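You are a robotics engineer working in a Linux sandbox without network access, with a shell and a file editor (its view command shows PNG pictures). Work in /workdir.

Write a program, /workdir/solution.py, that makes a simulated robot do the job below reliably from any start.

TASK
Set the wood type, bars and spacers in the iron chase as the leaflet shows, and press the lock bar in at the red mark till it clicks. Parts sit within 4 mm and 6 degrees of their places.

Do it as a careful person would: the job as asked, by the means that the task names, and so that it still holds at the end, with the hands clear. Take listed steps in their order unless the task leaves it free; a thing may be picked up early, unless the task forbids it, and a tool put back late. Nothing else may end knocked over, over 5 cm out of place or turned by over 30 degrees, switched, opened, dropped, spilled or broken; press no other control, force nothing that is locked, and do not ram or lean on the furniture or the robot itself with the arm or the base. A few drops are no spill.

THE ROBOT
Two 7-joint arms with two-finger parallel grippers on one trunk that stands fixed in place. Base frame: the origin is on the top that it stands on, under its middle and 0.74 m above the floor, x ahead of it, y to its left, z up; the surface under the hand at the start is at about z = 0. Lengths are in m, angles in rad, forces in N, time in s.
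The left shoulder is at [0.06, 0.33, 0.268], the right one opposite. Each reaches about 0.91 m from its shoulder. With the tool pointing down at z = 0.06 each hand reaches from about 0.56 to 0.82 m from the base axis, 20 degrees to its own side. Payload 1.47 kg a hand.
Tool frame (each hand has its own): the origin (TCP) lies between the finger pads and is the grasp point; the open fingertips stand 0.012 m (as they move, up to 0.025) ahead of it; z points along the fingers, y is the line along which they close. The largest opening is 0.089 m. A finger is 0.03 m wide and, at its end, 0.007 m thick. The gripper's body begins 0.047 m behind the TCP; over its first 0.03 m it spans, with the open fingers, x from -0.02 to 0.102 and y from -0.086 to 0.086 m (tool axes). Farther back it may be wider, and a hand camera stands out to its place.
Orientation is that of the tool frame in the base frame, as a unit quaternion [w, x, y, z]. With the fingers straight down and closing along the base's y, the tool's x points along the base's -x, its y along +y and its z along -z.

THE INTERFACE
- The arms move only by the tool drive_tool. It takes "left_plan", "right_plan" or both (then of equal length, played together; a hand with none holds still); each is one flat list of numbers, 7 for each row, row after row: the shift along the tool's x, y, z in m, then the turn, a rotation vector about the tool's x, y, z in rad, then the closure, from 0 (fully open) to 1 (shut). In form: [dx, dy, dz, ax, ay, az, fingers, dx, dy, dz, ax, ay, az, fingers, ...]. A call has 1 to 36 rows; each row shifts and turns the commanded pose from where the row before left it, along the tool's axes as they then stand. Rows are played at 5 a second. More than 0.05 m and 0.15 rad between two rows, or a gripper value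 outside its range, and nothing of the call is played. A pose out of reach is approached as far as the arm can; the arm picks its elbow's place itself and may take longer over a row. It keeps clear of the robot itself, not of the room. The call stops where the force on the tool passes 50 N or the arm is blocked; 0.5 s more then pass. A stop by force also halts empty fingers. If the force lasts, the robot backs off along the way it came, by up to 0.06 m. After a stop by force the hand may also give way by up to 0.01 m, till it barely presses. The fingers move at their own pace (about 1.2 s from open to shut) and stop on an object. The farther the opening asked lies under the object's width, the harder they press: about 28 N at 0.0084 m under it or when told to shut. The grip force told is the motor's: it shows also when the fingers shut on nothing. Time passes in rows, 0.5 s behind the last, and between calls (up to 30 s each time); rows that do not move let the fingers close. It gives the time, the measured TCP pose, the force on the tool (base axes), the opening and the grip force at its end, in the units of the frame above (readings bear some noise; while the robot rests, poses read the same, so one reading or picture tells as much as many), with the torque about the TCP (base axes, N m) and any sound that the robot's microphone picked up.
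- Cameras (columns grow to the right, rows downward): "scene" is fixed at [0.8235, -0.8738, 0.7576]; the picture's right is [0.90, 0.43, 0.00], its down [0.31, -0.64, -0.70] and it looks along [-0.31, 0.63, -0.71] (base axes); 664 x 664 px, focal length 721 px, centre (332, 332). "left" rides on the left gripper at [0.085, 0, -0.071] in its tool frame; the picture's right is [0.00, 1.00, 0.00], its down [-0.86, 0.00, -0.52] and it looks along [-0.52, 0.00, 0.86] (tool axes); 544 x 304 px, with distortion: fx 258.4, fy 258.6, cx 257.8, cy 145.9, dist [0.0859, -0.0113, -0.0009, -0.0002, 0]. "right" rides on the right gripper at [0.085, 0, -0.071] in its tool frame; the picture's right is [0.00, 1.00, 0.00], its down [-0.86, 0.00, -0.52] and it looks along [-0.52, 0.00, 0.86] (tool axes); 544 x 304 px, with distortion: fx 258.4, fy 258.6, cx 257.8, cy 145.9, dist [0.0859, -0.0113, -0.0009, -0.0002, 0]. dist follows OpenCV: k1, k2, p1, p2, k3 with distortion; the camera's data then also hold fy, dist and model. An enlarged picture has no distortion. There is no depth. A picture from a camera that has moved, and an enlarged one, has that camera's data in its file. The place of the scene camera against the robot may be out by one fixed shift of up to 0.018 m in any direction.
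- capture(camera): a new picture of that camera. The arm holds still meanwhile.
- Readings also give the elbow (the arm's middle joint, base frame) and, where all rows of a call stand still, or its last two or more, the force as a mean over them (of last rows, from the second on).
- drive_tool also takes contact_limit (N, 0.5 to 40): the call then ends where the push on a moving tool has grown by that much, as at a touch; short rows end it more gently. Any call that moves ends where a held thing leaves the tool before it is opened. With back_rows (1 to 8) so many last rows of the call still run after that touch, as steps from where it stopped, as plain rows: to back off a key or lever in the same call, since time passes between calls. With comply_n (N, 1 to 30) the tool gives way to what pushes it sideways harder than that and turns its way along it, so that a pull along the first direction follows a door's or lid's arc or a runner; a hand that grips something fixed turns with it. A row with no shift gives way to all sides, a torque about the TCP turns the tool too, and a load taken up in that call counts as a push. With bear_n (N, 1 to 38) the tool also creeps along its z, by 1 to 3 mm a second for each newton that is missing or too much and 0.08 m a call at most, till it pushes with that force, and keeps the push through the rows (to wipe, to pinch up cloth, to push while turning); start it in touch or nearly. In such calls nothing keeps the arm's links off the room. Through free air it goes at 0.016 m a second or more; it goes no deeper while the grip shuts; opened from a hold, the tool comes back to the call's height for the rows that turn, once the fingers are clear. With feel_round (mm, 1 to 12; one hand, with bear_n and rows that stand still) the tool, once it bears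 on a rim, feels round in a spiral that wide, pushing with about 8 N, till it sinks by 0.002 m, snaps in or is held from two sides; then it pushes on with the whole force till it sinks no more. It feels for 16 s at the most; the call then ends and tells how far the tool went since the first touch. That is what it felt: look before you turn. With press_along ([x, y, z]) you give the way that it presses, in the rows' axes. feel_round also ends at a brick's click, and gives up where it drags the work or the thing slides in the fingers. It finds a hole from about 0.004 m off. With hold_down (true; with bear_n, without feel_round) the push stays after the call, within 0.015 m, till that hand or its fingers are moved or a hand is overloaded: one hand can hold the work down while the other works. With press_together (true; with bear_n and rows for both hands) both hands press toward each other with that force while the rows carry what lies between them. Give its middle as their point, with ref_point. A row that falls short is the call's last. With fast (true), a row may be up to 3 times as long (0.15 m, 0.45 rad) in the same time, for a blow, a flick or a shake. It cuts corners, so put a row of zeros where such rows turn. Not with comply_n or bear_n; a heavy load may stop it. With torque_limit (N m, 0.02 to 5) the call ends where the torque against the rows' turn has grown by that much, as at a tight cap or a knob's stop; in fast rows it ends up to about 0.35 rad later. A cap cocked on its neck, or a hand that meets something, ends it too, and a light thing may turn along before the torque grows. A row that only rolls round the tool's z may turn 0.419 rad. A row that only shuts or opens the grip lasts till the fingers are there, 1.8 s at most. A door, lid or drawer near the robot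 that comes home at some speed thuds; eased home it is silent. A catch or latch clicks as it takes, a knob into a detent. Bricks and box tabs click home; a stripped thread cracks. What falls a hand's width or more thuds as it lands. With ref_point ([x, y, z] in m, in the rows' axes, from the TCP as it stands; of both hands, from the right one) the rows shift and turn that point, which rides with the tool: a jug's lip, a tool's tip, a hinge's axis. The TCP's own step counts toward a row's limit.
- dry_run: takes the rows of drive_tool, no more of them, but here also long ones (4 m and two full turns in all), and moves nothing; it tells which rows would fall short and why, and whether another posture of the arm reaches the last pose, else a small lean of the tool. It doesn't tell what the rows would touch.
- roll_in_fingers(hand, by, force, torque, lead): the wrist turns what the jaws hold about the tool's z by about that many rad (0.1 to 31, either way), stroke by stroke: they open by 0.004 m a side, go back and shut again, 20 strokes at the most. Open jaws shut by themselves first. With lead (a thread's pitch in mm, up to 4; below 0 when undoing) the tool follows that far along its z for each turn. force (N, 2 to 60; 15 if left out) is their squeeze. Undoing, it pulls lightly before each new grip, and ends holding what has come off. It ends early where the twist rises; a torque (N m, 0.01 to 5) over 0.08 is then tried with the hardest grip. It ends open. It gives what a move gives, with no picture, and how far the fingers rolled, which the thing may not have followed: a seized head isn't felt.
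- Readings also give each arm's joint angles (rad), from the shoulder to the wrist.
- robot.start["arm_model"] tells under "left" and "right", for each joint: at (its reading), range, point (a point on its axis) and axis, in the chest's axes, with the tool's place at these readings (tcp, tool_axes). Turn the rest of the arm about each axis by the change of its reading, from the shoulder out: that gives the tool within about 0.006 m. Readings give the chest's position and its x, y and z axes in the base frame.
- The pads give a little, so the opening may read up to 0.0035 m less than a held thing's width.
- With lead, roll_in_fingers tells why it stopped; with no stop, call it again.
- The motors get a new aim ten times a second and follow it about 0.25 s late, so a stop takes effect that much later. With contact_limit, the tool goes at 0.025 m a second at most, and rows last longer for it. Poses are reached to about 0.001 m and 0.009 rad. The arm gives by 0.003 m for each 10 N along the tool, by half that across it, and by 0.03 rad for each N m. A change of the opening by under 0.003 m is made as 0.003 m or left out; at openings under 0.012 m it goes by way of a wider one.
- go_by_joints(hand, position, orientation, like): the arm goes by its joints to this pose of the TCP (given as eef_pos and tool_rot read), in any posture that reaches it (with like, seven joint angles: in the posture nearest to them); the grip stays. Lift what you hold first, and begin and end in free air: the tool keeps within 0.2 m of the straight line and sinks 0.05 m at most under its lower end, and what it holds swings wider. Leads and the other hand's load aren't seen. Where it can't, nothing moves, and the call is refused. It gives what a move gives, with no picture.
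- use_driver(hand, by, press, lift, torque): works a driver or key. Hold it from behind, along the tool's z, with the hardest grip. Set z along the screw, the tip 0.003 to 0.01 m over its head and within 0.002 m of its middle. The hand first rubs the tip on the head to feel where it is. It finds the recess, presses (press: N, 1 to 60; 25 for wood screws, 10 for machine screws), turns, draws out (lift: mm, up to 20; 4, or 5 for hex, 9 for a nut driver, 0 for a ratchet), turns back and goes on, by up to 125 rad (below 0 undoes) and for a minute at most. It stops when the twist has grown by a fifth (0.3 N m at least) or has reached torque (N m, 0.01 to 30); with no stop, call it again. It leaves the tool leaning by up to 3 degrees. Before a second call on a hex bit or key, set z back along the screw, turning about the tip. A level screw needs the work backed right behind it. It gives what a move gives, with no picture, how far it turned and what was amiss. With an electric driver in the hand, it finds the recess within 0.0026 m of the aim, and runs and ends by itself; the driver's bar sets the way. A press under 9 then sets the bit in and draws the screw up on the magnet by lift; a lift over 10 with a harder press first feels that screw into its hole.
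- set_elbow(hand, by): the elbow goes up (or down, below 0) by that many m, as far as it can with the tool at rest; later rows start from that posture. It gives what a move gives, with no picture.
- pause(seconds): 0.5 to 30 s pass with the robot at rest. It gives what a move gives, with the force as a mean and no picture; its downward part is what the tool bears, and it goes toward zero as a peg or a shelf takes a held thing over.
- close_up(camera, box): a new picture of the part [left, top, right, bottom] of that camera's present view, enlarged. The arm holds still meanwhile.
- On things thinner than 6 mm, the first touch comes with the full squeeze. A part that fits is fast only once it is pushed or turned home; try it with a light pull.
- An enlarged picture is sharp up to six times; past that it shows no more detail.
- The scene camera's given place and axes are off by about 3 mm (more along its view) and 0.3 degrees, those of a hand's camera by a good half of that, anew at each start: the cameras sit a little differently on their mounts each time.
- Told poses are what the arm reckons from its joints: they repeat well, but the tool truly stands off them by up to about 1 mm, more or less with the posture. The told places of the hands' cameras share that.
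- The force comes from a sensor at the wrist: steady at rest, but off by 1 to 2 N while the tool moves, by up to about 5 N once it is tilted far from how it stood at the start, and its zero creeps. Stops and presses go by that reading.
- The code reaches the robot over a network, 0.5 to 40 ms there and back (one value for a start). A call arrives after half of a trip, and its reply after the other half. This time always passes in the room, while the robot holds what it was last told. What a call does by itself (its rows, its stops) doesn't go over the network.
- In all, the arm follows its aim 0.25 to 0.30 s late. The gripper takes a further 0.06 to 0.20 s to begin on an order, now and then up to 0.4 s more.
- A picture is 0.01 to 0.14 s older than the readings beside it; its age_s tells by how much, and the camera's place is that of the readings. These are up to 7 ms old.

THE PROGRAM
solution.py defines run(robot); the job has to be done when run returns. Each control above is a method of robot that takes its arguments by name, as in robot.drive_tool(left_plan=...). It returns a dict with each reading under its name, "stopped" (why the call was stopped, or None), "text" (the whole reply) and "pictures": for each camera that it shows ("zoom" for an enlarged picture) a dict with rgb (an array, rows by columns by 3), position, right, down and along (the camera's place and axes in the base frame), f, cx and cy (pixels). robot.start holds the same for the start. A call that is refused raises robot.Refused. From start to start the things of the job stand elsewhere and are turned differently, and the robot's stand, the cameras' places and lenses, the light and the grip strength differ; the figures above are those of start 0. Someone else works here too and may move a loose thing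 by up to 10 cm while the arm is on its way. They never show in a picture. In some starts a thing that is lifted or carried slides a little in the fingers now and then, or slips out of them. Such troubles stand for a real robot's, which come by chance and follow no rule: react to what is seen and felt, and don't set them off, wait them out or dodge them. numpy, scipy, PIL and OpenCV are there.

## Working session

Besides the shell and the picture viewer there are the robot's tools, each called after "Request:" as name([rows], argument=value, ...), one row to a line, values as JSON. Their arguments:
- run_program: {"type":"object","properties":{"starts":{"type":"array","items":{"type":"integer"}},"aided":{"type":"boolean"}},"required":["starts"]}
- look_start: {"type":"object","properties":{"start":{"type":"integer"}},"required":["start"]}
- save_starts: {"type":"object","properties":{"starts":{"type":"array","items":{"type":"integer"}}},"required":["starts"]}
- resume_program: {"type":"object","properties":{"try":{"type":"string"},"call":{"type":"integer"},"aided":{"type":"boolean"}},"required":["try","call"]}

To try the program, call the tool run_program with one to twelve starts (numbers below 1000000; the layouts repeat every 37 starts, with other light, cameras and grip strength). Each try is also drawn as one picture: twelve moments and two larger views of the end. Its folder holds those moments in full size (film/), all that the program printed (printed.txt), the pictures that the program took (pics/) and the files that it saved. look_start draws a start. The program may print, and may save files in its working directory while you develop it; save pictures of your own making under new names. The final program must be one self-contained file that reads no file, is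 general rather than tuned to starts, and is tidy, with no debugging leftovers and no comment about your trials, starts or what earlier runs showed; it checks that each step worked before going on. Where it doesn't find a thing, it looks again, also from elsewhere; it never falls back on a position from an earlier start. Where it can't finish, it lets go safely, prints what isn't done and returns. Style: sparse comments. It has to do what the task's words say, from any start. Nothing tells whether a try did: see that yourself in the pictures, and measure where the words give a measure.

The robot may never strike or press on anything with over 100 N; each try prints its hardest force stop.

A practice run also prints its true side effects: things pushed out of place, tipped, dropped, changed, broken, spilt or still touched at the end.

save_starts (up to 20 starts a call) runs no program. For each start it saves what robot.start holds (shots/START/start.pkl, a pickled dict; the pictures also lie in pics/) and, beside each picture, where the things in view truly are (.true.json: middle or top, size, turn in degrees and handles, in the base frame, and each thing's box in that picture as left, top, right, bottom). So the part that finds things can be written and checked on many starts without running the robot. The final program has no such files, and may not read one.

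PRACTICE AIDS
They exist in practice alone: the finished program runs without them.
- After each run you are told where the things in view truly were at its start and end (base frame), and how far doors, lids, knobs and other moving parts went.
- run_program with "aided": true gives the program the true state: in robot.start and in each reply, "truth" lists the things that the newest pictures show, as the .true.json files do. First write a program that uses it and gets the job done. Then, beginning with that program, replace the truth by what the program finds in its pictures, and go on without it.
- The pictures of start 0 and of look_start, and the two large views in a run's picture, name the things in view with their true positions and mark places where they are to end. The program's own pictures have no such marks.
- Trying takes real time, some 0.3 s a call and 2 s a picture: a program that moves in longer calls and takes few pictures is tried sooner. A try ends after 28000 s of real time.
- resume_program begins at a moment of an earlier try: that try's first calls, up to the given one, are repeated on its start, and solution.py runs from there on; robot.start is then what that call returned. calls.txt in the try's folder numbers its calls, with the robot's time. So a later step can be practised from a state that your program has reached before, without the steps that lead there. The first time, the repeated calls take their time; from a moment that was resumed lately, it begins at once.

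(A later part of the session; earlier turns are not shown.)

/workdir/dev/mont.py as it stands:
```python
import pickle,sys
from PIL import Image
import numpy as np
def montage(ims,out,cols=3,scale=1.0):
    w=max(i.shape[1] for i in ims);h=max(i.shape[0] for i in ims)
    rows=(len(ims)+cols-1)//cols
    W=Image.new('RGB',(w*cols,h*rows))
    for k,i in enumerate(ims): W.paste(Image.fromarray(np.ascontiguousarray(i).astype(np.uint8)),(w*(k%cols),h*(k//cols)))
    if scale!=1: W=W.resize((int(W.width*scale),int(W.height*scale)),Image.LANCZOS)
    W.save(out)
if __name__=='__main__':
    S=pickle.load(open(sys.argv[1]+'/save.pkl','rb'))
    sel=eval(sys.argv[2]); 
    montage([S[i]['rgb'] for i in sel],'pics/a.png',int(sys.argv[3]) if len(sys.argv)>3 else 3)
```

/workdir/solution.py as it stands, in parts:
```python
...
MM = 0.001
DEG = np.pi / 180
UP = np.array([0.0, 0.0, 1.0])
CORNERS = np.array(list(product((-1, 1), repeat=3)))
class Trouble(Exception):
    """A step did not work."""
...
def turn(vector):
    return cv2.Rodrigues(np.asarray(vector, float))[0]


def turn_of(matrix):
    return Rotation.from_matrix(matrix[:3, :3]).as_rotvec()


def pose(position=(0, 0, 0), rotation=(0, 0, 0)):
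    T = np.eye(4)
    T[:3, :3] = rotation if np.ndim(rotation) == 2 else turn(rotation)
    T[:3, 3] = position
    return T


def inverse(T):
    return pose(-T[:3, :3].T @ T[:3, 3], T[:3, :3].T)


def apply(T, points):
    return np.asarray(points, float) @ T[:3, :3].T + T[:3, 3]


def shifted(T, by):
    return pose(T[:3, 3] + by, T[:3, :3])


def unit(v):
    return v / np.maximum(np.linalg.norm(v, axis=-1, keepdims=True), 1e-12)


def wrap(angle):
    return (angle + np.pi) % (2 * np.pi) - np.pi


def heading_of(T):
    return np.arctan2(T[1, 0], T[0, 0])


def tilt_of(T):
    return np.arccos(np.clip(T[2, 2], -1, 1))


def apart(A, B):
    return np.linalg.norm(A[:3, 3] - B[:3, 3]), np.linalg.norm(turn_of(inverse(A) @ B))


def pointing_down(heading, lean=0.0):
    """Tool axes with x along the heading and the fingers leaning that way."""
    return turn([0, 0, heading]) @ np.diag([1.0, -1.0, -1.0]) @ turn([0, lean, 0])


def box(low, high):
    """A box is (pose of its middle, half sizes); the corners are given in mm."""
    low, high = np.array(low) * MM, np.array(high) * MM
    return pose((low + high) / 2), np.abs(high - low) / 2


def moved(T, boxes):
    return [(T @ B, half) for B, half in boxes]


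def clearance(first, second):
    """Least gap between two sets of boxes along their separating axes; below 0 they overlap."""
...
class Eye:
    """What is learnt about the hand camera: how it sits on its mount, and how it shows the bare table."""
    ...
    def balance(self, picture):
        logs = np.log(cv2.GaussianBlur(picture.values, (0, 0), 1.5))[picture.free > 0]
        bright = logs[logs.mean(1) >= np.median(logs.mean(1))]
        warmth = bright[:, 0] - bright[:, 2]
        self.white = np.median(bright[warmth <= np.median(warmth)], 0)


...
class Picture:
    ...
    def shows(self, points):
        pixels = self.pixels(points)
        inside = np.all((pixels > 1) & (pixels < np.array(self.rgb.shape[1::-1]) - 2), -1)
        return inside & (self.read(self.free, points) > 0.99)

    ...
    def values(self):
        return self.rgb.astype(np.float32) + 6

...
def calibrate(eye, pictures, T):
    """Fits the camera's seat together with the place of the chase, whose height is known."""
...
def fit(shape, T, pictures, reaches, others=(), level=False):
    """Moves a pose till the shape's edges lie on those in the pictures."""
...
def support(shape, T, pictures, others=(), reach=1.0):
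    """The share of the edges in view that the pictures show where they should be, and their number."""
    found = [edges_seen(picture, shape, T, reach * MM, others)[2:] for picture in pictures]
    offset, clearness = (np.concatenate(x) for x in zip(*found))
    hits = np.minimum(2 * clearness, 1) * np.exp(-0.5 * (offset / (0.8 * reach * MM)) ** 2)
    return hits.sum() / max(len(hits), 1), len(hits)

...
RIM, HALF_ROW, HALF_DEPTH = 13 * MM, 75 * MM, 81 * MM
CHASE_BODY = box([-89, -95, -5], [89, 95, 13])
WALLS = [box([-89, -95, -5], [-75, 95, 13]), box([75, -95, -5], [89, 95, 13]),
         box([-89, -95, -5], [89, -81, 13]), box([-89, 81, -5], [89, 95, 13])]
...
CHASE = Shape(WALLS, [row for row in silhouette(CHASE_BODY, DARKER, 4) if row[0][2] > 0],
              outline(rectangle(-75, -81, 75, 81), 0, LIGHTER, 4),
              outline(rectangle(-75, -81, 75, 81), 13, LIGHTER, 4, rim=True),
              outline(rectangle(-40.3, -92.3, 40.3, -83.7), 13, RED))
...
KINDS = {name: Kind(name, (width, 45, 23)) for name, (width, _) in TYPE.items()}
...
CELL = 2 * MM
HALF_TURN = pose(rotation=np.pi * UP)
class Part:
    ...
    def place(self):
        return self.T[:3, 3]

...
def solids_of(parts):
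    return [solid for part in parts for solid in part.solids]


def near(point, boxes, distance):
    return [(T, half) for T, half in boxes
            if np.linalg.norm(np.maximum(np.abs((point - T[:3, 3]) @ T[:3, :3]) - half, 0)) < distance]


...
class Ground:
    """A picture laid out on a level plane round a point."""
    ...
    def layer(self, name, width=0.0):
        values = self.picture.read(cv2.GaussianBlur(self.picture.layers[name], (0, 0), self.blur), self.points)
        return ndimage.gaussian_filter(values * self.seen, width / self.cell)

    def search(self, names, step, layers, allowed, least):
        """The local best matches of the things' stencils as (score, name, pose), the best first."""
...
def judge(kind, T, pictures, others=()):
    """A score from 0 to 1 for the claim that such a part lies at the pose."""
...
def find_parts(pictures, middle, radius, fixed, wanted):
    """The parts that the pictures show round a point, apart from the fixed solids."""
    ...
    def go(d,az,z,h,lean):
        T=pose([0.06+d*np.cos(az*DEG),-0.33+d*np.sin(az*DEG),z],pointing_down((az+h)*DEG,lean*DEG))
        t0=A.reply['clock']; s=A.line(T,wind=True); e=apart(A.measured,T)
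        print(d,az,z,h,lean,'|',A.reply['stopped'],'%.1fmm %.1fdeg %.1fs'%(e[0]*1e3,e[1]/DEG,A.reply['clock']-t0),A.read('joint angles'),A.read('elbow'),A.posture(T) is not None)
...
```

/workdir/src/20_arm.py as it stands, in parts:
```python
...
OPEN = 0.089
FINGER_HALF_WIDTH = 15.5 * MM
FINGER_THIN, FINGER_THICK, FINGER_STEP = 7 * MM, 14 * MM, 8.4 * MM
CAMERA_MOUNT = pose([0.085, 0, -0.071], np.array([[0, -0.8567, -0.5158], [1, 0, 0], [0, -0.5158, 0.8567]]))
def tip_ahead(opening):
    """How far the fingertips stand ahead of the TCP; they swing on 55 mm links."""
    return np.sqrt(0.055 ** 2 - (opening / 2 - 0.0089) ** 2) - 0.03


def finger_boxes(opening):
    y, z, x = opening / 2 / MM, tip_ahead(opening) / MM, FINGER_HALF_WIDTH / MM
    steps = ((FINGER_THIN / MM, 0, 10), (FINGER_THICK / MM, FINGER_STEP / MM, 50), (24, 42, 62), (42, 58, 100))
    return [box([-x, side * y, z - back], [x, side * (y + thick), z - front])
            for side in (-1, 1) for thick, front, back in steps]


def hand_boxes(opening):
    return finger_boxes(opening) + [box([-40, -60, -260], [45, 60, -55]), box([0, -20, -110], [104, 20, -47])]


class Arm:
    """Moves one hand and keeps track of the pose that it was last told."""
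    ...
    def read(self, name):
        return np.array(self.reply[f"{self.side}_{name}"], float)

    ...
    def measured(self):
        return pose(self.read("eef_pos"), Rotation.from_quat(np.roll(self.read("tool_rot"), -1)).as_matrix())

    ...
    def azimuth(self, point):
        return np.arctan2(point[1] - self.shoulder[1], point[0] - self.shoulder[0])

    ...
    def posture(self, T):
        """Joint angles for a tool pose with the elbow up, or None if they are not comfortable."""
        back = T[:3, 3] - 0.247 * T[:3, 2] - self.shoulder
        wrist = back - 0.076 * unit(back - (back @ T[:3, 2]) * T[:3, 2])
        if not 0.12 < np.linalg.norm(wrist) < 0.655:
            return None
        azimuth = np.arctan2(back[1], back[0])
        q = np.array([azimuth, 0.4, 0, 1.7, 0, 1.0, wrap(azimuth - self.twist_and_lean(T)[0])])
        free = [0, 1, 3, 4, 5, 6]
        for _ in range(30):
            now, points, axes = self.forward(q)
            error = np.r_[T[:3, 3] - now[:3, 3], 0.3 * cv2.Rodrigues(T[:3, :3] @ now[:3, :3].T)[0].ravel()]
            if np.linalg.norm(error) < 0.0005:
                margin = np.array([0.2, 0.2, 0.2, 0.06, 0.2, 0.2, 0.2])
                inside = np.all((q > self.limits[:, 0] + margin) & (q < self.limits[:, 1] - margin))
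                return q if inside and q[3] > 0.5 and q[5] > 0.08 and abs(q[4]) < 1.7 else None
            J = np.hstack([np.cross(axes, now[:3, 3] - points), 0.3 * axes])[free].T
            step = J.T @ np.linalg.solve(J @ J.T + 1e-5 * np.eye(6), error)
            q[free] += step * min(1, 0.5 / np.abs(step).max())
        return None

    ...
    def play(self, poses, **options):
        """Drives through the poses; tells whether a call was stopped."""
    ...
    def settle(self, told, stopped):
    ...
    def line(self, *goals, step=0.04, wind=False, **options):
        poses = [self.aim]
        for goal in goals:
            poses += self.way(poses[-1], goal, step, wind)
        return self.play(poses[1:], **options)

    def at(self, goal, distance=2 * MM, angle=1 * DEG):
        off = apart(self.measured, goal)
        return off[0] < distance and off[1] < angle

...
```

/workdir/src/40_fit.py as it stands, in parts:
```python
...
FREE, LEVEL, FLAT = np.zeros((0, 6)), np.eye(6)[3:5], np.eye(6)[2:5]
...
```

```bash
cd /workdir; python3 - <<'E'
p='src/20_arm.py'; s=open(p).read()
s=s.replace("return q if inside and q[3] > 0.5 and q[5] > 0.08 and abs(q[4]) < 1.7 else None","return q if inside and q[3] > 0.5 and abs(q[4]) < 1.7 else None")
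a=s.index("    def at(self")
s=s[:a]+'''    def arrive(self, goal):
        """Makes up for what a move in free air fell short."""
        for _ in range(3):
            distance, angle = apart(self.measured, goal)
            if distance < 1.5 * MM and angle < 0.7 * DEG:
                return
            self.line(goal, goal, step=0.01)
        if distance > 4 * MM or angle > 2 * DEG:
            raise Trouble("the arm does not reach its aim")

    def fingers(self, opening):
        self.asked = float(np.clip(opening, 0, OPEN))
        self.play([self.aim])

    def straighten(self):
        """Brings the elbow back up when it has drifted; the hand must be well clear of everything."""
        goal, q = self.aim, self.posture(self.aim)
        if q is None or np.abs(q - self.read("joint angles")).max() < 0.8:
            return
        try:
            self.reply = self.robot.go_by_joints(
                hand=self.side, position=goal[:3, 3].tolist(), like=q.tolist(),
                orientation=np.roll(Rotation.from_matrix(goal[:3, :3]).as_quat(), 1).tolist())
        except self.robot.Refused:
            return
        self.settle(goal, bool(self.reply["stopped"]))
'''
open(p,'w').write(s)
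E
cat > src/60_bench.py <<'E'

# ---------------------------------------------------------------- the workplace

# What stands round the chase, in its frame.
TABLE = box([-900, -900, -60], [900, 900, -14])
BOARD = box([-390, -122, -14], [390, 152, -5])
FLOOR = box([-75, -81, -5], [75, 81, 0])
LEAFLET = moved(pose([0, 0.165, -0.014], [-37 * DEG, 0, 0]), [box([-135, 0, 0], [345, 150, 290])])
PAINTS = box([-900, 290, -14], [900, 900, 220])
FIXED = [TABLE, BOARD, FLOOR, PAINTS, *LEAFLET, *WALLS]

SIGHT = CAMERA_MOUNT[:3, :3] @ unit(np.array([0, -0.12, 1]))


def corners_of(boxes, grow=0.0):
    return np.vstack([apply(T, CORNERS * (half + grow)) for T, half in boxes])


class Bench:
    """Moves the hand about, takes its pictures and keeps what they tell of the things on the table."""

    def __init__(self, robot):
        self.robot, self.arm, self.eye = robot, Arm(robot, "right"), Eye()
        self.lens = robot.start["pictures"]["right"]
        self.chase, self.loose, self.set, self.held = None, [], {}, None

    @property
    def fixed(self):
        return [] if self.chase is None else moved(self.chase, FIXED)

    def solids(self, but=None):
        return self.fixed + solids_of(part for part in [*self.loose, *self.set.values()] if part is not but)

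    def in_chase(self, point):
        return np.all(np.abs(apply(inverse(self.chase), point)[..., :2]) < CHASE_BODY[1][:2], -1)

    def ground(self, point):
        """The height of what lies under a point."""
        x = apply(inverse(self.chase), point)[:2]
        tops = [T[2, 3] + half[2] for T, half in (TABLE, BOARD, FLOOR) if np.all(np.abs(x - T[:2, 3]) < half[:2])]
        return self.chase[2, 3] + max(tops, default=-14 * MM)

    def travel(self, goal):
        """Takes the hand over all that is known, no higher than it must, to a pose in free air."""
        arm, solids = self.arm, self.solids()
        body = hand_boxes(max(arm.opening, arm.asked)) + (self.held.solids if self.held else [])
        for rise in (0, 0.01, 0.02, 0.035, 0.06, 0.1, 0.15, 0.22):
            top = max(arm.aim[2, 3], goal[2, 3]) + rise
            up, over = (shifted(T, (top - T[2, 3]) * UP) for T in (arm.aim, goal))
            if all(clearance(moved(T, body), solids) > 5 * MM for T in arm.way(up, over, 0.015, True)):
                break
        corners = [T for T, end in ((up, arm.aim), (over, goal)) if apart(T, end)[0] > MM for _ in range(2)]
        if arm.line(*corners, goal, goal, step=0.03, wind=True):
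            raise Trouble("the hand was stopped on its way")
        arm.arrive(goal)

    def shoot(self, points=None, masked=True):
        """An enlarged picture that holds the points, or the whole view."""
        lens = self.lens
        size = np.array(lens["rgb"].shape[1::-1])
        low, high = np.zeros(2), size
        if points is not None:
            seen = apply(inverse(self.arm.measured @ CAMERA_MOUNT @ self.eye.offset), points)
            rays = seen[:, :2] / np.maximum(seen[:, 2:], 0.01)
            bulge = 1 + lens["dist"][0] * np.minimum(np.sum(rays ** 2, 1, keepdims=True), 1.5)
            pixels = [lens["cx"], lens["cy"]] + lens["f"] * rays * bulge
            low, high = np.clip(pixels.min(0), 0, size - 50), np.clip(pixels.max(0), 50, size)
        reply = self.robot.close_up(camera="right", box=[int(x) for x in (*low, *high)])
        return Picture(reply["pictures"]["zoom"], self.eye, self.arm.opening, masked)

    def viewpoints(self, target, distance, heading, lean=0.0, offsets=((0, 0, 0),)):
        """Tool poses, turned and leaning as near to the wish as may be, from which the camera sees the target."""
        solids = self.solids()
        options = product(np.arange(-180, 180, 20) * DEG, np.array([0, 15, 30, 42, -15, -30]) * DEG)
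        for spin, tilt in sorted(options, key=lambda x: abs(x[0]) + 5 * abs(x[1] - lean)):
            R = pointing_down(heading + spin, tilt)
            eye = target - distance * R @ SIGHT
            poses = [pose(eye + offset - R @ CAMERA_MOUNT[:3, 3], R) for offset in offsets]
            if all(self.arm.posture(T) is not None and clearance(moved(T, hand_boxes(OPEN)), solids) > 0.02 for T in poses):
                return poses
        return []

    def views(self, poses, points=None):
        pictures = []
        self.arm.asked = OPEN
        for T in sorted(poses, key=lambda T: apart(T, self.arm.aim)[0]):
            self.travel(T)
            if T[2, 3] > 0.12 and not pictures:
                self.arm.straighten()
            pictures.append(self.shoot(points))
        return pictures

    def spot_chase(self):
        for x, y in ((0.47, 0.0), (0.42, 0.2), (0.42, -0.2), (0.3, 0.0)):
            middle = np.r_[self.arm.shoulder[:2] + (x, y), 0.027]
            for picture in self.views(self.viewpoints(middle, 0.5, self.arm.azimuth(middle), 15 * DEG)):
                self.eye.balance(picture)
                ground = Ground(picture, middle, 0.5, lambda points: True, 2.5 * CELL)
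                layers = [ground.layer("iron"), ground.layer("red")]
                for _, _, top in ground.search(["chase"], 5, layers, ground.layer("iron", 0.06) > 0.12, 0.65):
                    yield shifted(top, -RIM * UP)

    def find_chase(self):
        """Finds the chase, and learns from it and from the fingertips how the camera sits."""
        for self.chase in self.spot_chase():
            tips = [apply(self.arm.measured, [0, side * OPEN / 2, tip_ahead(OPEN)]) for side in (-1, 1)]
            of_chase, heading = [], heading_of(self.chase)
            for spin, distance in ((0, 0.24), (0, 0.16), (90, 0.3), (180, 0.24), (-75, 0.32)):
                poses = self.viewpoints(apply(self.chase, RIM * UP), distance, heading + spin * DEG)
                of_chase += self.views(poses, corners_of(moved(self.chase, [CHASE_BODY]), 12 * MM))
            for T in self.viewpoints(apply(self.chase, [0, -0.25, 0]), 0.22, heading - 90 * DEG):
                self.travel(T)
            tips = [apply(self.arm.measured, [0, side * OPEN / 2, tip_ahead(OPEN)]) for side in (-1, 1)]
            of_fingers = [self.shoot(tip + CORNERS * 20 * MM, masked=False) for tip in tips]
            self.eye.offset = np.eye(4)
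            self.chase = calibrate(self.eye, self.chase, of_chase, of_fingers)
            if support(CHASE, self.chase, of_chase)[0] > 0.55:
                return
        raise Trouble("the chase was not found")

    def follow_chase(self, pictures, others=()):
        """Fits the chase anew; tells whether it is where it was thought to be, or nearly."""
        others = solids_of([*self.loose, *self.set.values()]) + list(others)
        T = fit(CHASE, self.chase, pictures, (2, 1.5, 1, 0.8, 0.6), others, FLAT)
        if support(CHASE, T, pictures, others)[0] < 0.45:
            return False
        for part in self.set.values():
            part.T = T @ inverse(self.chase) @ part.T
        self.chase = T
        return True

    def laid_flat(self, part, pictures):
        """The part lying flat on what is under it, if the pictures bear that out."""
        T, kind = part.T, part.kind
        axis = np.abs(T[2, :3]).argmax()
        up, rise = T[:3, axis] * np.sign(T[2, axis]), self.ground(part.place) + kind.half[axis] - T[2, 3]
        if abs(rise) > 8 * MM or up[2] < np.cos(20 * DEG):
            return part
        others = near(part.place, self.solids(but=part), 0.11)
        T = pose(part.place + rise * UP, turn(unit(np.cross(up, UP)) * np.arccos(min(up[2], 1))) @ T[:3, :3])
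        T = fit(kind.shape, T, pictures, (3, 2, 1.5, 1, 1), others, FLAT)
        flat = Part(kind, T, judge(kind, T, pictures, others))
        return flat if flat.score > part.score - 0.06 else part

    def look(self, target, heading, distance=0.22):
        """Looks at a place from two sides and renews what is known of the loose parts there."""
        heading += np.pi * (abs(wrap(heading - heading_of(self.arm.aim))) > np.pi / 2)
        across = 0.27 * distance * np.array([-np.sin(heading), np.cos(heading), 0])
        pictures = self.views(self.viewpoints(target, distance, heading, 15 * DEG, (across, -across)))
        if not pictures:
            return []

        def in_view(part):
            return all(picture.shows(corners_of(part.solids)).mean() > 0.7 for picture in pictures)

        def wanted(points):
            return apply(inverse(self.chase), points)[..., 1] < 0.2

        middle = np.r_[target[:2], self.chase[2, 3] + 15 * MM]
        found = find_parts(pictures, middle, distance, self.fixed + solids_of(self.set.values()), wanted)
        self.loose = [part for part in self.loose if not in_view(part)]
        for part in found:
            rivals = [other for other in self.loose if clearance(part.solids, other.solids) < -4 * MM]
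            if in_view(part) or not rivals:
                self.loose = [other for other in self.loose if other not in rivals]
                self.loose.append(self.laid_flat(part, pictures))
        return pictures

    def survey(self, places):
        for x, y in places:
            self.look(apply(self.chase, [x, y, 0]), heading_of(self.chase), 0.29)
E
cat > src/70_grips.py <<'E'

# ---------------------------------------------------------------- grips

X_AXIS, Y_AXIS = np.eye(3)[:2]
HOVER = 0.04
PAD = np.array(list(product(np.arange(-13, 14, 2), [0], -np.arange(2, 30, 2)))) * MM


class Grip:
    """A tool pose in a part's frame, with the width that the fingers hold."""

    def __init__(self, tip, x, z, width):
        self.T = pose(tip - tip_ahead(width) * z, np.column_stack([x, np.cross(z, x), z]))
        self.width = width


def backed(T, distance):
    return T @ pose([0, 0, -distance])


def setting_grip(kind, depth, side):
    """From above across the row, with the fingers clear of the side that goes against the neighbour."""
    along = 0 if kind.long else FINGER_HALF_WIDTH + 1.5 * MM - kind.half[0]
    return Grip(np.array([along, 0, kind.half[2] - depth]), side * X_AXIS, -UP, 2 * kind.solids[-1][1][1])


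def rough_grips(part):
    """Grips for a part however it lies, as (cost, grip)."""
    (body, half), up = part.kind.solids[0], part.T[2, :3]
    for across, width in zip(np.eye(3), 2 * half):
        if abs(across @ up) > 0.4 or width > 0.06:
            continue
        down = unit(across * (across @ up) - up)
        aside, bottom = np.cross(across, down), np.abs(down) @ half
        reach = np.abs(aside) @ half
        for lean, along, margin in product(np.array([0, 15, -15, 30, -30, 42, -42, 52, -52]) * DEG,
                                           np.array([0, 0.35, -0.35, 0.7, -0.7]) * reach, np.array([3, 7, 11]) * MM):
            z = turn(across * lean) @ down
            tip = body[:3, 3] + along * aside + (bottom - margin - FINGER_HALF_WIDTH * abs(np.sin(lean))) * down
            pad = tip - body[:3, 3] + PAD @ np.array([np.cross(across, z), across, z])
            touching = pad[np.all(np.abs(pad) < half, 1)]
            if len(touching) >= 16:
                cost = abs(lean) / 0.5 + 30 / len(touching) + np.linalg.norm(touching.mean(0)) / 0.02
                yield from ((cost, Grip(tip, side * np.cross(across, z), z, width)) for side in (1, -1))


def best_opening(bench, part, grip):
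    """The opening that leaves the fingers most room on their way in, or None if there is too little."""
    tool = part.T @ grip.T
    if any(bench.arm.posture(T) is None for T in (tool, backed(tool, HOVER))):
        return None
    others = near(part.place, bench.solids(but=part), 0.2)
    if clearance(moved(tool, hand_boxes(grip.width)), others) < 1.5 * MM:
        return None
    rooms = {}
    for opening in grip.width + np.array([18, 13, 9, 6]) * MM:
        hand = [solid for back in (0, HOVER / 2) for solid in moved(backed(tool, back), hand_boxes(opening))]
        rooms[opening] = min(clearance(hand, others), clearance(hand, part.solids) - MM)
        if rooms[opening] > 4 * MM:
            return opening
    opening = max(rooms, key=rooms.get)
    return opening if rooms[opening] > 1.5 * MM else None
E
cat > src/80_job.py <<'E'

# ---------------------------------------------------------------- the job

FORME = (["bar"], ["spacer", *"NEPO", "spacer"], ["bar"], [*"OIDUTS"], ["bar"], ["lock"])
GAP = 0.4 * MM
BOARD_PLACES = [(x, 0.015) for x in (0.32, 0.17, -0.17, -0.32)]
OUTER_PLACES = [(0, 0), (0.3, -0.17), (0.1, -0.2), (-0.1, -0.2), (-0.27, -0.13), (-0.45, 0.03), (-0.3, 0.17), (0.43, 0)]
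STAGES = [(x, y) for y in (-0.185, -0.245) for x in (0.15, 0.05, 0.25, -0.05)]


class Slot:
    """A part's place in the chase's frame."""

    def __init__(self, kind, x, y, last):
        self.kind, self.last, self.T = kind, last, pose([x, y, kind.half[2]])

    @property
    def solids(self):
        return moved(self.T, self.kind.solids)


def lay_out():
    slots, back = [], HALF_DEPTH - MM
    for row in FORME:
        kinds = [KINDS[name] for name in row]
        left = -(sum(kind.size[0] + GAP for kind in kinds) - GAP) / 2
        for i, kind in enumerate(kinds):
            slots.append(Slot(kind, left + kind.half[0], back - kind.half[1], i == len(kinds) - 1))
            left += kind.size[0] + GAP
        back -= kinds[0].size[1] + GAP
    return slots


SLOTS = lay_out()


def letting_go(slot, grip_pose, width):
    """How high over the floor and how far short of its place a part has to be let go, for the fingers' sake."""
    solids = [FLOOR, *WALLS] + solids_of(SLOTS[:SLOTS.index(slot)])
    hand = moved(slot.T @ grip_pose, finger_boxes(width) + finger_boxes(width + 4 * MM))
    shorts = (0,) if slot.kind.name == "lock" else (11, 13, 15, 17, 19)
    for drop, short in product(np.arange(0.5, 5.1, 0.5) * MM, np.array(shorts) * MM):
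        if clearance(moved(pose([MM, -short, drop]), hand), solids) > 0.9 * MM:
            return drop, short
    return None


@lru_cache(None)
def grip_depth(slot):
    """The deepest grip with which the part can be put on the floor, else a shallow one."""
    for depth in np.array([12, 10, 9, 8, 7]) * MM:
        grip = setting_grip(slot.kind, depth, 1)
        plan = letting_go(slot, grip.T, grip.width)
        if plan and plan[0] < 1.1 * MM and depth < slot.kind.half[2] + 2 * MM:
            return depth
    return 6 * MM


class Job:
    def __init__(self, robot):
        self.robot, self.bench = robot, Bench(robot)
        self.arm, self.locked = self.bench.arm, False

    def park_other_hand(self):
        other = Arm(self.robot, "left")
        high = shifted(other.aim, (0.42 - other.aim[2, 3]) * UP)
        other.line(high, high, pose(np.r_[other.shoulder[:2] + (0.27, 0.03), 0.42], high[:3, :3]))

    def creep(self, goal, step=3 * MM, limit=4.0):
        """A straight move that ends at a touch; tells whether there was one."""
        return self.arm.line(goal, step=step, contact_limit=limit)

    # ------------------------------------------------------------ taking

    def seek(self, slot):
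        """A part for the slot, seen just now, with the pictures that show it."""
        bench, rounds = self.bench, [BOARD_PLACES, OUTER_PLACES]
        for _ in range(8):
            known = [part for part in bench.loose if part.kind is slot.kind]
            if not known:
                if not rounds:
                    break
                bench.survey(rounds.pop(0))
                continue
            old = max(known, key=lambda part: min(part.score, 0.7) + 0.05 * bool(self.direct(part, slot))
                      - 0.05 * np.linalg.norm(part.place - bench.chase[:3, 3]))
            pictures = bench.look(old.place, heading_of(old.T))
            if old in bench.loose:
                bench.loose.remove(old)
            for part in bench.loose:
                if part.kind is slot.kind and np.linalg.norm(part.place - old.place) < 0.02:
                    return part, pictures
        raise Trouble(f"no {slot.kind.name} was found")

    def direct(self, part, slot):
        """A grip with which the part can go straight into the slot: (turned part, grip, opening) or None."""
        bench, options = self.bench, []
        if tilt_of(part.T) > 35 * DEG:
            return None
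        for flip, side in product((np.eye(4), HALF_TURN)[:1 + part.kind.two_way], (1, -1)):
            grip = setting_grip(part.kind, grip_depth(slot), side)
            if self.arm.posture(bench.chase @ slot.T @ grip.T) is None:
                continue
            aligned, grip.T = grip.T, flip @ grip.T
            opening = best_opening(bench, part, grip)
            if opening:
                spin = abs(wrap(heading_of(part.T @ grip.T) - heading_of(self.arm.aim)))
                options.append((opening / MM - spin + side, flip, aligned, grip, opening))
        if not options:
            return None
        _, flip, aligned, grip, opening = max(options, key=lambda option: option[0])
        return flip, grip, opening

    def pick(self, part, grip, opening, pictures):
        bench, arm, kind = self.bench, self.arm, part.kind
        arm.asked = opening
        bench.travel(backed(part.T @ grip.T, HOVER))
        picture = bench.shoot(corners_of(part.solids, 12 * MM))
        others = near(part.place, bench.solids(but=part), 0.11)
        flat = np.abs(part.T[2, :3]).max() > 0.99999
        T = fit(kind.shape, part.T, [picture] + pictures * (not flat), (2.5, 2, 1.5, 1, 1), others, FLAT if flat else FREE)
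        if judge(kind, T, [picture], others) < 0.4 or apart(T, part.T)[0] > 6 * MM:
            raise Trouble(f"the {kind.name} is no longer where it was")
        part.T, tool = T, T @ grip.T
        arm.line(backed(tool, 0.75 * HOVER))
        if self.creep(tool):
            arm.line(backed(tool, HOVER), step=0.01)
            raise Trouble(f"the fingers met something at the {kind.name}")
        before = arm.measured
        arm.fingers(grip.width - 12 * MM)
        if not -4 * MM < arm.opening - grip.width < 2 * MM:
            arm.fingers(opening)
            arm.line(backed(tool, HOVER), step=0.01)
            raise Trouble(f"the fingers missed the {kind.name}")
        bench.loose.remove(part)
        bench.held = Part(kind, inverse(grip.T))
        bench.held.T[[0, 2], 3] = (inverse(before) @ T)[[0, 2], 3]
        self.width = grip.width
        arm.line(shifted(tool, 8 * MM * UP), shifted(backed(tool, 0.01), 0.02 * UP), step=0.008)
        self.check_hold()

    def check_hold(self):
        if abs(self.arm.opening - self.width) > 4.5 * MM:
            raise Trouble(f"the {self.bench.held.kind.name} slipped from the fingers")

    def see_held(self):
        """Measures anew how the part sits in the fingers."""
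        bench, held = self.bench, self.bench.held
        self.check_hold()
        picture = bench.shoot()
        tool = picture.tool
        roll = np.r_[0, 0, 0, tool[:3, 0]][None]
        T = fit(held.kind.shape, tool @ held.T, [picture], (3, 2, 1.5, 1, 0.8, 0.6, 0.6), held=roll)
        held.score = judge(held.kind, T, [picture])
        held.T = inverse(tool) @ T
        return picture

    def release(self):
        """Opens a little and draws the hand back; returns the part as it was let go."""
        bench, arm = self.bench, self.arm
        part = Part(bench.held.kind, arm.measured @ bench.held.T)
        arm.fingers(self.width + 4 * MM)
        bench.held = None
        arm.line(backed(arm.aim, 0.025), step=0.008)
        return part

    # ------------------------------------------------------------ taking anew

    def stage_for(self, kind, grip, up):
        """A pose on the free table for a part held so, with this axis of it upward."""
        bench = self.bench
        solids = bench.solids()
        things = [solid for solid in solids if solid[1][0] < 0.5]
        axis = np.cross(up, UP)
        lying = turn((unit(axis) if axis.any() else X_AXIS) * np.arccos(up[2]))
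        spins = (0, 180) if kind.long else (0, 180, 90, -90, 45, -45, 135, -135)
        options = []
        for (x, y), spin in product(STAGES, spins):
            T = bench.chase @ pose([x, y, np.abs(up) @ kind.half - 14 * MM], turn(spin * DEG * UP) @ lying)
            tool = T @ grip.T
            q = self.arm.posture(tool)
            if (q is not None and clearance(moved(T, kind.solids), things) > 0.035
                    and clearance(moved(tool, hand_boxes(grip.width + 4 * MM)), solids) > MM):
                options.append((abs(q[4]) + 3 * max(0, 0.6 - q[5]) + 0.3 * abs(q[6]) + abs(q[3] - 2), T))
        return min(options, key=lambda option: option[0])[1] if options else None

    def move_aside(self, part, pictures):
        """Carries a part to the free table, turning it nearer to upright if it is not."""
        options = []
        for cost, grip in rough_grips(part):
            ups = [up for up in np.r_[np.eye(3), -np.eye(3)] if abs(up @ grip.T[:3, 1]) < 0.1 and -up @ grip.T[:3, 2] > 0.55]
            options += [(cost - 6 * up[2] - 2 * np.log(-up @ grip.T[:3, 2]), grip, up) for up in ups]
        for _, grip, up in sorted(options, key=lambda option: option[0]):
            opening = best_opening(self.bench, part, grip)
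            stage = self.stage_for(part.kind, grip, up) if opening else None
            if stage is not None:
                self.pick(part, grip, opening, pictures)
                self.put_down(stage)
                return True
        return False

    def put_down(self, stage):
        bench = self.bench
        tool = stage @ inverse(bench.held.T)
        bench.travel(shifted(tool, 0.02 * UP))
        self.check_hold()
        self.creep(shifted(tool, -3 * MM * UP), 2 * MM, 3.0)
        self.check_hold()
        bench.loose.append(Part(self.release().kind, stage))

    # ------------------------------------------------------------ setting

    def lower(self, slot):
        """Brings the held part down into the chase, against the part or wall on its left, and lets it go."""
        bench, arm, kind = self.bench, self.arm, slot.kind

        def tool(x, y, z, pitch=0.0):
            return bench.chase @ shifted(slot.T, [x, y, z]) @ pose(rotation=-pitch * Y_AXIS) @ inverse(bench.held.T)

        def offset():
            return apply(inverse(bench.chase @ slot.T) @ arm.measured, bench.held.place)

        def slide(x, y, z, pitch=0.0):
            goal = tool(x, y, z, pitch)
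            way = unit(bench.chase[:3, :3].T @ (goal[:3, 3] - arm.aim[:3, 3]))
            return (offset() - 0.3 * MM * way)[:2] if self.creep(goal, MM, 3.0) else (x, y)

        def sink(x, y, z, pitch=0.0):
            touched = self.creep(tool(x, y, z, pitch), 2 * MM)
            self.check_hold()
            if touched and offset()[2] > max(z + 1.5 * MM, 2.5 * MM) and not (kind.name == "lock" and offset()[2] < 9 * MM):
                raise Trouble(f"the {kind.name} met something in the chase")

        bench.travel(tool(3 * MM, -13 * MM * (kind.name != "lock"), 0.03))
        picture = self.see_held()
        if not bench.follow_chase([picture], moved(picture.tool, bench.held.solids)):
            raise Trouble("the chase is no longer where it was")
        plan = letting_go(slot, inverse(bench.held.T), self.width)
        if bench.held.score < 0.4 or plan is None:
            raise Trouble(f"the {kind.name} has slid in the fingers")
        drop, short = plan
        x, y, over_rim = 3 * MM, -short if short else -2.5 * MM, RIM + 1.5 * MM
        arm.line(tool(x, y, 0.026))
        if kind.long:
            x, pitch = 2 * MM, 2.5 * DEG
            if not short:
                sink(x, y, over_rim)
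                x, y = slide(x, 0.6 * MM, over_rim)
            sink(x, y, RIM + 0.5 * MM, pitch)
            x, _ = slide(-0.6 * MM, y, RIM + 0.5 * MM, pitch)
            sink(x, y, RIM - 2.5 * MM)
            sink(x, y, drop)
        elif slot.last:
            sink(x, y, over_rim)
            x, _ = slide(-MM, y, over_rim)
            sink(x, y, drop)
        else:
            sink(x, y, drop)
            slide(-0.6 * MM, y, drop)
        part = self.release()
        part.T = pose(np.r_[part.place[:2], bench.chase[2, 3] + kind.half[2]], heading_of(part.T) * UP)
        bench.set[slot] = part

    def push(self, slot):
        """Pushes a part home toward the back of the chase with the fingers."""
        bench, arm, part = self.bench, self.arm, self.bench.set[slot]
        local = inverse(bench.chase) @ part.T
        back, height = local[1, 3] - part.kind.half[1], part.kind.size[2]
        way = slot.T[1, 3] + MM - local[1, 3]
        others = moved(inverse(bench.chase), bench.solids(but=part))
        heading = heading_of(inverse(bench.chase) @ arm.aim)
        high = height - FINGER_STEP + MM
        # (turn of the tool, opening, height of the tips): with the fingers' flat, with their edges, with one finger
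        styles = [(0, 0, high), (90, 0, 5.5 * MM), (0, 0.033, high)]
        if part.kind.long:
            styles[0] = (90, 0.06, 4 * MM)
        for (spin, opening, tips), aside, flip in product(styles, np.array([0, 3, -3, 6, -6, 9, -9]) * MM, (0, np.pi)):
            angle = np.round(heading / np.pi) * np.pi + spin * DEG + flip
            face = FINGER_HALF_WIDTH if spin else opening / 2 + FINGER_THIN
            touch = pose([local[0, 3] + aside, back - face, tips + tip_ahead(opening)], pointing_down(angle))
            start, end = shifted(touch, -1.8 * MM * Y_AXIS), shifted(touch, way * Y_AXIS)
            fingers = [solid for T in (start, shifted(end, -3.5 * MM * Y_AXIS)) for solid in moved(T, hand_boxes(opening))]
            if clearance(fingers, others) > 0.9 * MM and arm.posture(bench.chase @ start) is not None:
                break
        else:
            raise Trouble(f"there is no room to push the {part.kind.name}")
        arm.fingers(opening)
        bench.travel(bench.chase @ shifted(start, (0.031 - tips) * UP))
        stuck = self.creep(bench.chase @ start)
        if not stuck:
            self.creep(bench.chase @ end, 1.5 * MM)
            reached = apply(inverse(bench.chase @ touch), arm.measured[:3, 3]) @ touch[1, :3]
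            part.T = bench.chase @ pose(local[:3, 3] + max(reached, 0) * Y_AXIS)
            arm.line(shifted(arm.aim, -2 * MM * bench.chase[:3, 1]))
        arm.line(shifted(arm.aim, 0.03 * UP), step=0.01)

    def inspect(self):
        """Measures the set parts; those that are not seated count as loose again."""
        bench = self.bench
        heading = heading_of(bench.chase)
        heading += np.pi * (abs(wrap(heading - heading_of(self.arm.aim))) > np.pi / 2)
        pictures = bench.views(bench.viewpoints(apply(bench.chase, RIM * UP), 0.21, heading),
                               corners_of(moved(bench.chase, [CHASE_BODY]), 5 * MM))
        if not bench.follow_chase(pictures):
            raise Trouble("the chase is no longer where it was")
        for slot, part in list(bench.set.items()):
            others = near(part.place, bench.solids(but=part), 0.11)
            part.T = fit(part.kind.shape, part.T, pictures, (2, 1.5, 1, 0.8, 0.8), others, FLAT)
            part.score = judge(part.kind, part.T, pictures, others)

    def fill(self, slot):
        part, pictures = self.seek(slot)
        way = self.direct(part, slot)
        if way is None:
            if not self.move_aside(part, pictures):
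                raise Trouble(f"the {part.kind.name} cannot be taken")
            return
        flip, grip, opening = way
        part.T, grip.T = part.T @ flip, flip @ grip.T
        self.pick(part, grip, opening, pictures)
        self.lower(slot)
        if slot.kind.name != "lock":
            self.push(slot)
        self.inspect()

    def press(self):
        bench, arm, part = self.bench, self.arm, self.bench.set[SLOTS[-1]]
        top = pose(part.place + (part.kind.half[2] + tip_ahead(0)) * UP, pointing_down(heading_of(bench.chase)))
        arm.fingers(0)
        bench.travel(shifted(top, 0.016 * UP))
        for limit in (5, 15, 25, 35):
            self.creep(shifted(top, -0.012 * UP), MM, limit)
        arm.line(shifted(top, 0.04 * UP), step=0.01)
        self.inspect()

    def run(self):
        self.park_other_hand()
        self.bench.find_chase()
        self.bench.survey(BOARD_PLACES)
        self.work()

    def work(self):
        for slot in SLOTS:
            for _ in range(3):
                if slot not in self.bench.set:
                    self.fill(slot)
        self.press()


def run(robot):
    try:
        Job(robot).run()
    except Trouble as trouble:
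        print(f"Not done: {trouble}.")
E
cat > dev/hook.py <<'E'


# ================= dev hook
import pickle, traceback, time
np.set_printoptions(precision=1, suppress=True, linewidth=220)
LOG = open('log.txt', 'w'); REC = []; JOB = [None]
def log(*a): print(*a, file=LOG, flush=True)
class Spy:
    def __init__(s, robot): s.r = robot; s.start = robot.start; s.Refused = robot.Refused; s.n = 0
    def __getattr__(s, name):
        def call(**k):
            r = getattr(s.r, name)(**k); s.n += 1
            REC.append((name, k, r))
            if name != 'close_up':
                side = 'right'
                extra = {x: v for x, v in k.items() if 'plan' not in x and x not in ('position', 'orientation', 'like')}
                snd = [l for l in r['text'].split('\n') if 'sound' in l.lower() or 'heard' in l.lower()]
                if r.get('stopped') or snd or name != 'drive_tool': log('      #%d' % s.n, name, extra, 'STOP', r.get('stopped'), snd, r.get('right_contact_force'))
            return r
        return call
def rel(T, C):
    L = inverse(C) @ T
    return '%s %s' % (L[:3, 3] * 1e3, turn_of(L) / DEG)
def wrapm(cls, name, after=None):
    f = getattr(cls, name)
    def g(self, *a, **k):
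        try: r = f(self, *a, **k)
        except Trouble as e:
            log('   #%d %s TROUBLE %s' % (JOB[0].robot.n, name, e)); raise
        if after: after(self, r, *a, **k)
        return r
    setattr(cls, name, g)
def N(): return '#%d' % JOB[0].robot.n
def parts_text(b, parts): return ' '.join('%s(%.0f,%.0f,%.0f t%.0f %.2f)' % (p.kind.name, *(apply(inverse(b.chase), p.place) * 1e3), tilt_of(p.T) / DEG, p.score) for p in parts)
CH0 = [None]
def a_chase(b, r): CH0[0] = b.chase.copy(); log(N(), 'chase', b.chase[:3, 3] * 1e3, '%.2f' % (heading_of(b.chase) / DEG), 'eye', b.eye.offset[:3, 3] * 1e3, turn_of(b.eye.offset) / DEG)
wrapm(Bench, 'find_chase', a_chase)
wrapm(Bench, 'survey', lambda b, r, *a: log(N(), 'survey', len(b.loose), parts_text(b, b.loose)))
wrapm(Bench, 'follow_chase', lambda b, r, P, others=(): log('  ', N(), 'follow', r, rel(b.chase, CH0[0]), '%.2f %d' % support(CHASE, b.chase, P, solids_of([*b.loose, *b.set.values()]) + list(others))))
wrapm(Job, 'seek', lambda j, r, slot: log(N(), 't=%.0f' % j.arm.reply['clock'], 'SLOT', SLOTS.index(slot), parts_text(j.bench, [r[0]]), 'loose', len(j.bench.loose), 'q', j.arm.read('joint angles')))
def a_pick(j, r, part, grip, opening, pics): log('  ', N(), 'picked', 'open %.1f width %.1f read %.1f' % (opening * 1e3, grip.width * 1e3, j.arm.opening * 1e3), 'lean %.0f' % (180 - tilt_of(j.arm.aim) / DEG), 'hold', j.bench.held.place * 1e3); j.hold0 = j.bench.held.T.copy()
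wrapm(Job, 'pick', a_pick)
wrapm(Job, 'see_held', lambda j, r: log('  ', N(), 'held', rel(j.bench.held.T, j.hold0), '%.2f' % j.bench.held.score))
wrapm(Job, 'release', lambda j, r: log('  ', N(), 'released', rel(r.T, j.bench.chase @ (SLOTS[len(j.bench.set)].T if len(j.bench.set) < 16 and j.bench.in_chase(r.place) else np.eye(4)))))
wrapm(Job, 'push', lambda j, r, slot: log('  ', N(), 'pushed', rel(j.bench.set[slot].T, j.bench.chase @ slot.T), 'opening %.1f' % (j.arm.opening * 1e3)))
def a_inspect(j, r):
    b = j.bench
    log('  ', N(), 'inspect', ' '.join('%s(%.1f,%.1f,%.1f|%.2f)' % (p.kind.name[:2], *((inverse(b.chase @ s.T) @ p.T)[:2, 3] * 1e3), wrap(2 * heading_of(inverse(b.chase) @ p.T)) / 2 / DEG, p.score) for s, p in b.set.items()))
    pickle.dump(dict(chase=b.chase, c0=CH0[0], loose=[(p.kind.name, p.T, p.score) for p in b.loose], set=[(SLOTS.index(s), p.T) for s, p in b.set.items()], eye=(b.eye.offset, b.eye.white), aim=j.arm.aim, asked=j.arm.asked), open('state_%03d.pkl' % j.robot.n, 'wb'))
wrapm(Job, 'inspect', a_inspect)
for _n in ('lower', 'put_down', 'move_aside', 'press'): wrapm(Job, _n)
_init = Job.__init__
def _i(self, robot): JOB[0] = self; _init(self, robot)
Job.__init__ = _i
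_run = run
def run(robot):
    spy = Spy(robot); t = time.time()
    try: _run(spy)
    except Exception: log(traceback.format_exc()); print(traceback.format_exc()[-300:])
    finally:
        log('real %.0f s' % (time.time() - t))
        pickle.dump((robot.start, REC), open('rec.pkl', 'wb'))
E
cat > dev/build.sh <<'E'
#!/bin/sh
cd /workdir; if [ "$1" = final ]; then cat src/*.py > solution.py; else cat src/*.py dev/hook.py > solution.py; fi; python3 -m py_compile solution.py && wc -l solution.py
E
chmod +x dev/build.sh; dev/build.sh
cat > dev/t1.py <<'E'
from lib import *
for s in SLOTS:
    d=grip_depth(s); g=setting_grip(s.kind,d,1); print(s.kind.name,s.T[:3,3]*1e3,d*1e3,np.array(letting_go(s,g.T,g.width))*1e3)
E
python3 dev/t1.py
```

```text
1426 solution.py
bar [ 0.  72.   8.5] 10.0 [ 0.5 11. ]
spacer [-63.4  41.1   8.5] 10.0 [ 0.5 17. ]
N [-39.   41.1  11.5] 12.0 [ 0.5 11. ]
E [-13.5  41.1  11.5] 12.0 [ 0.5 11. ]
P [11.9 41.1 11.5] 12.0 [ 0.5 11. ]
O [39.1 41.1 11.5] 12.0 [ 0.5 11. ]
spacer [63.4 41.1  8.5] 6.0 [ 3. 11.]
bar [ 0.  10.2  8.5] 10.0 [ 0.5 17. ]
O [-60.55 -20.7   11.5 ] 12.0 [ 0.5 11. ]
I [-39.75 -20.7   11.5 ] 12.0 [ 0.5 11. ]
D [-18.8 -20.7  11.5] 12.0 [ 0.5 11. ]
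U [  8.5 -20.7  11.5] 12.0 [ 0.5 11. ]
T [ 34.6 -20.7  11.5] 12.0 [ 0.5 11. ]
S [ 60.65 -20.7   11.5 ] 10.0 [ 1. 11.]
bar [  0.  -51.6   8.5] 6.0 [ 3. 17.]
lock [  0. -70.  11.] 6.0 [2. 0.]
```

```bash
cd /workdir; python3 - <<'E'
p='src/80_job.py'; s=open(p).read()
s=s.replace('''    shorts = (0,) if slot.kind.name == "lock" else (11, 13, 15, 17, 19)
    for drop, short in product(np.arange(0.5, 5.1, 0.5) * MM, np.array(shorts) * MM):
''','''    room = slot.T[1, 3] - slot.kind.half[1] + HALF_DEPTH - FINGER_THIN - 3 * MM
    shorts = [short for short in np.arange(11, 20, 2) * MM if short < room] or [0]
    for drop, short in product(np.arange(0.5, 5.6, 0.5) * MM, shorts):
''')
open(p,'w').write(s)
E
python3 dev/t1.py | tail -2; dev/build.sh
```

```text
bar [  0.  -51.6   8.5] 6.0 [ 4.5 11. ]
lock [  0. -70.  11.] 6.0 [2. 0.]
1427 solution.py
```

Request:
run_program(starts=[0])

```text
start 0: the program ran to its end; ended at 39 s after 14 calls; force stops 0; side effects: none; picture: runs/011_start0/film.png
truly, at the start (base frame, m): furniture bar middle [0.331, -0.178, 0.018], turned -45.0 degrees; blank spacer middle [0.696, -0.371, 0.018], turned -145.0 degrees; poster letter o middle [0.811, -0.46, 0.021], turned -123.0 degrees; poster letter p middle [0.442, -0.162, 0.021], turned 179.0 degrees; poster letter e middle [0.375, -0.059, 0.021], turned -102.0 degrees; poster letter n middle [0.769, -0.525, 0.021], turned -48.0 degrees; blank spacer middle [0.703, -0.454, 0.018], turned -39.0 degrees; furniture bar middle [0.656, -0.503, 0.018], turned -45.0 degrees; poster letter s middle [0.506, -0.129, 0.021], turned 88.0 degrees; poster letter t middle [0.645, -0.423, 0.021], turned 84.0 degrees; poster letter u middle [0.435, -0.077, 0.021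], turned -41.0 degrees; poster letter d middle [0.757, -0.4, 0.021], turned -42.0 degrees; poster letter i middle [0.298, -0.034, 0.021], turned 137.0 degrees; poster letter o middle [0.368, -0.139, 0.021], turned -168.0 degrees; furniture bar middle [0.315, -0.244, 0.018], turned 131.0 degrees; lock bar middle [0.608, -0.553, 0.02], turned -62.0 degrees
truly, at the end (base frame, m): furniture bar middle [0.331, -0.178, 0.018], turned -45.0 degrees; blank spacer middle [0.696, -0.371, 0.018], turned -145.0 degrees; poster letter o middle [0.811, -0.46, 0.021], turned -123.0 degrees; poster letter p middle [0.442, -0.162, 0.021], turned 179.0 degrees; poster letter e middle [0.375, -0.059, 0.021], turned -102.0 degrees; poster letter n middle [0.769, -0.525, 0.021], turned -48.0 degrees; blank spacer middle [0.703, -0.454, 0.018], turned -39.0 degrees; furniture bar middle [0.656, -0.503, 0.018], turned -45.0 degrees; poster letter s middle [0.506, -0.129, 0.021], turned 88.0 degrees; poster letter t middle [0.645, -0.423, 0.021], turned 84.0 degrees; poster letter u middle [0.435, -0.077, 0.021], turned -41.0 degrees; poster letter d middle [0.757, -0.4, 0.021], turned -42.0 degrees; poster letter o middle [0.368, -0.139, 0.021], turned -168.0 degrees; furniture bar middle [0.315, -0.244, 0.018], turned 131.0 degrees; lock bar middle [0.608, -0.553, 0.02], turned -62.0 degrees; iron chase middle [0.52, -0.315, 0.019], turned -45.0 degrees
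 call
    r = getattr(s.r, name)(**k); s.n += 1
           ~~~~~~~~~~~~^^
Refused: row 1 steps farther than a row can; nothing moved
```

```bash
cd /workdir; cat runs/011_start0/log.txt; cat runs/011_start0/calls.txt
```

```text
Traceback (most recent call last):
  File "solution.py", line 1423, in run
    try: _run(spy)
         ~~~~^^^^^
  File "solution.py", line 1363, in run
    Job(robot).run()
    ~~~~~~~~~~~~~~^^
  File "solution.py", line 1349, in run
    self.bench.find_chase()
    ~~~~~~~~~~~~~~~~~~~~~^^
  File "solution.py", line 1392, in g
    try: r = f(self, *a, **k)
             ~^^^^^^^^^^^^^^^
  File "solution.py", line 887, in find_chase
    of_chase += self.views(poses, corners_of(moved(self.chase, [CHASE_BODY]), 12 * MM))
                ~~~~~~~~~~^^^^^^^^^^^^^^^^^^^^^^^^^^^^^^^^^^^^^^^^^^^^^^^^^^^^^^^^^^^^^
  File "solution.py", line 864, in views
    self.travel(T)
    ~~~~~~~~~~~^^^
  File "solution.py", line 830, in travel
    if arm.line(*corners, goal, goal, step=0.03, wind=True):
       ~~~~~~~~^^^^^^^^^^^^^^^^^^^^^^^^^^^^^^^^^^^^^^^^^^^^
  File "solution.py", line 244, in line
    return self.play(poses[1:], **options)
           ~~~~~~~~~^^^^^^^^^^^^^^^^^^^^^^
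  File "solution.py", line 224, in play
    self.reply = self.robot.drive_tool(**{f"{self.side}_plan": [float(x) for x in plan]}, **options)
                 ~~~~~~~~~~~~~~~~~~~~~^^^^^^^^^^^^^^^^^^^^^^^^^^^^^^^^^^^^^^^^^^^^^^^^^^^^^^^^^^^^^^
  File "solution.py", line 1377, in call
    r = getattr(s.r, name)(**k); s.n += 1
Refused: row 1 steps farther than a row can; nothing moved

real 32 s
1 4.1 s drive_tool
2 11.5 s drive_tool
3 11.5 s close_up
4 16.1 s drive_tool
5 16.2 s close_up
6 18.1 s drive_tool
7 18.2 s close_up
8 22.8 s drive_tool
9 22.8 s close_up
10 26.8 s drive_tool
11 26.8 s close_up
12 34.6 s drive_tool
13 39.3 s drive_tool
```

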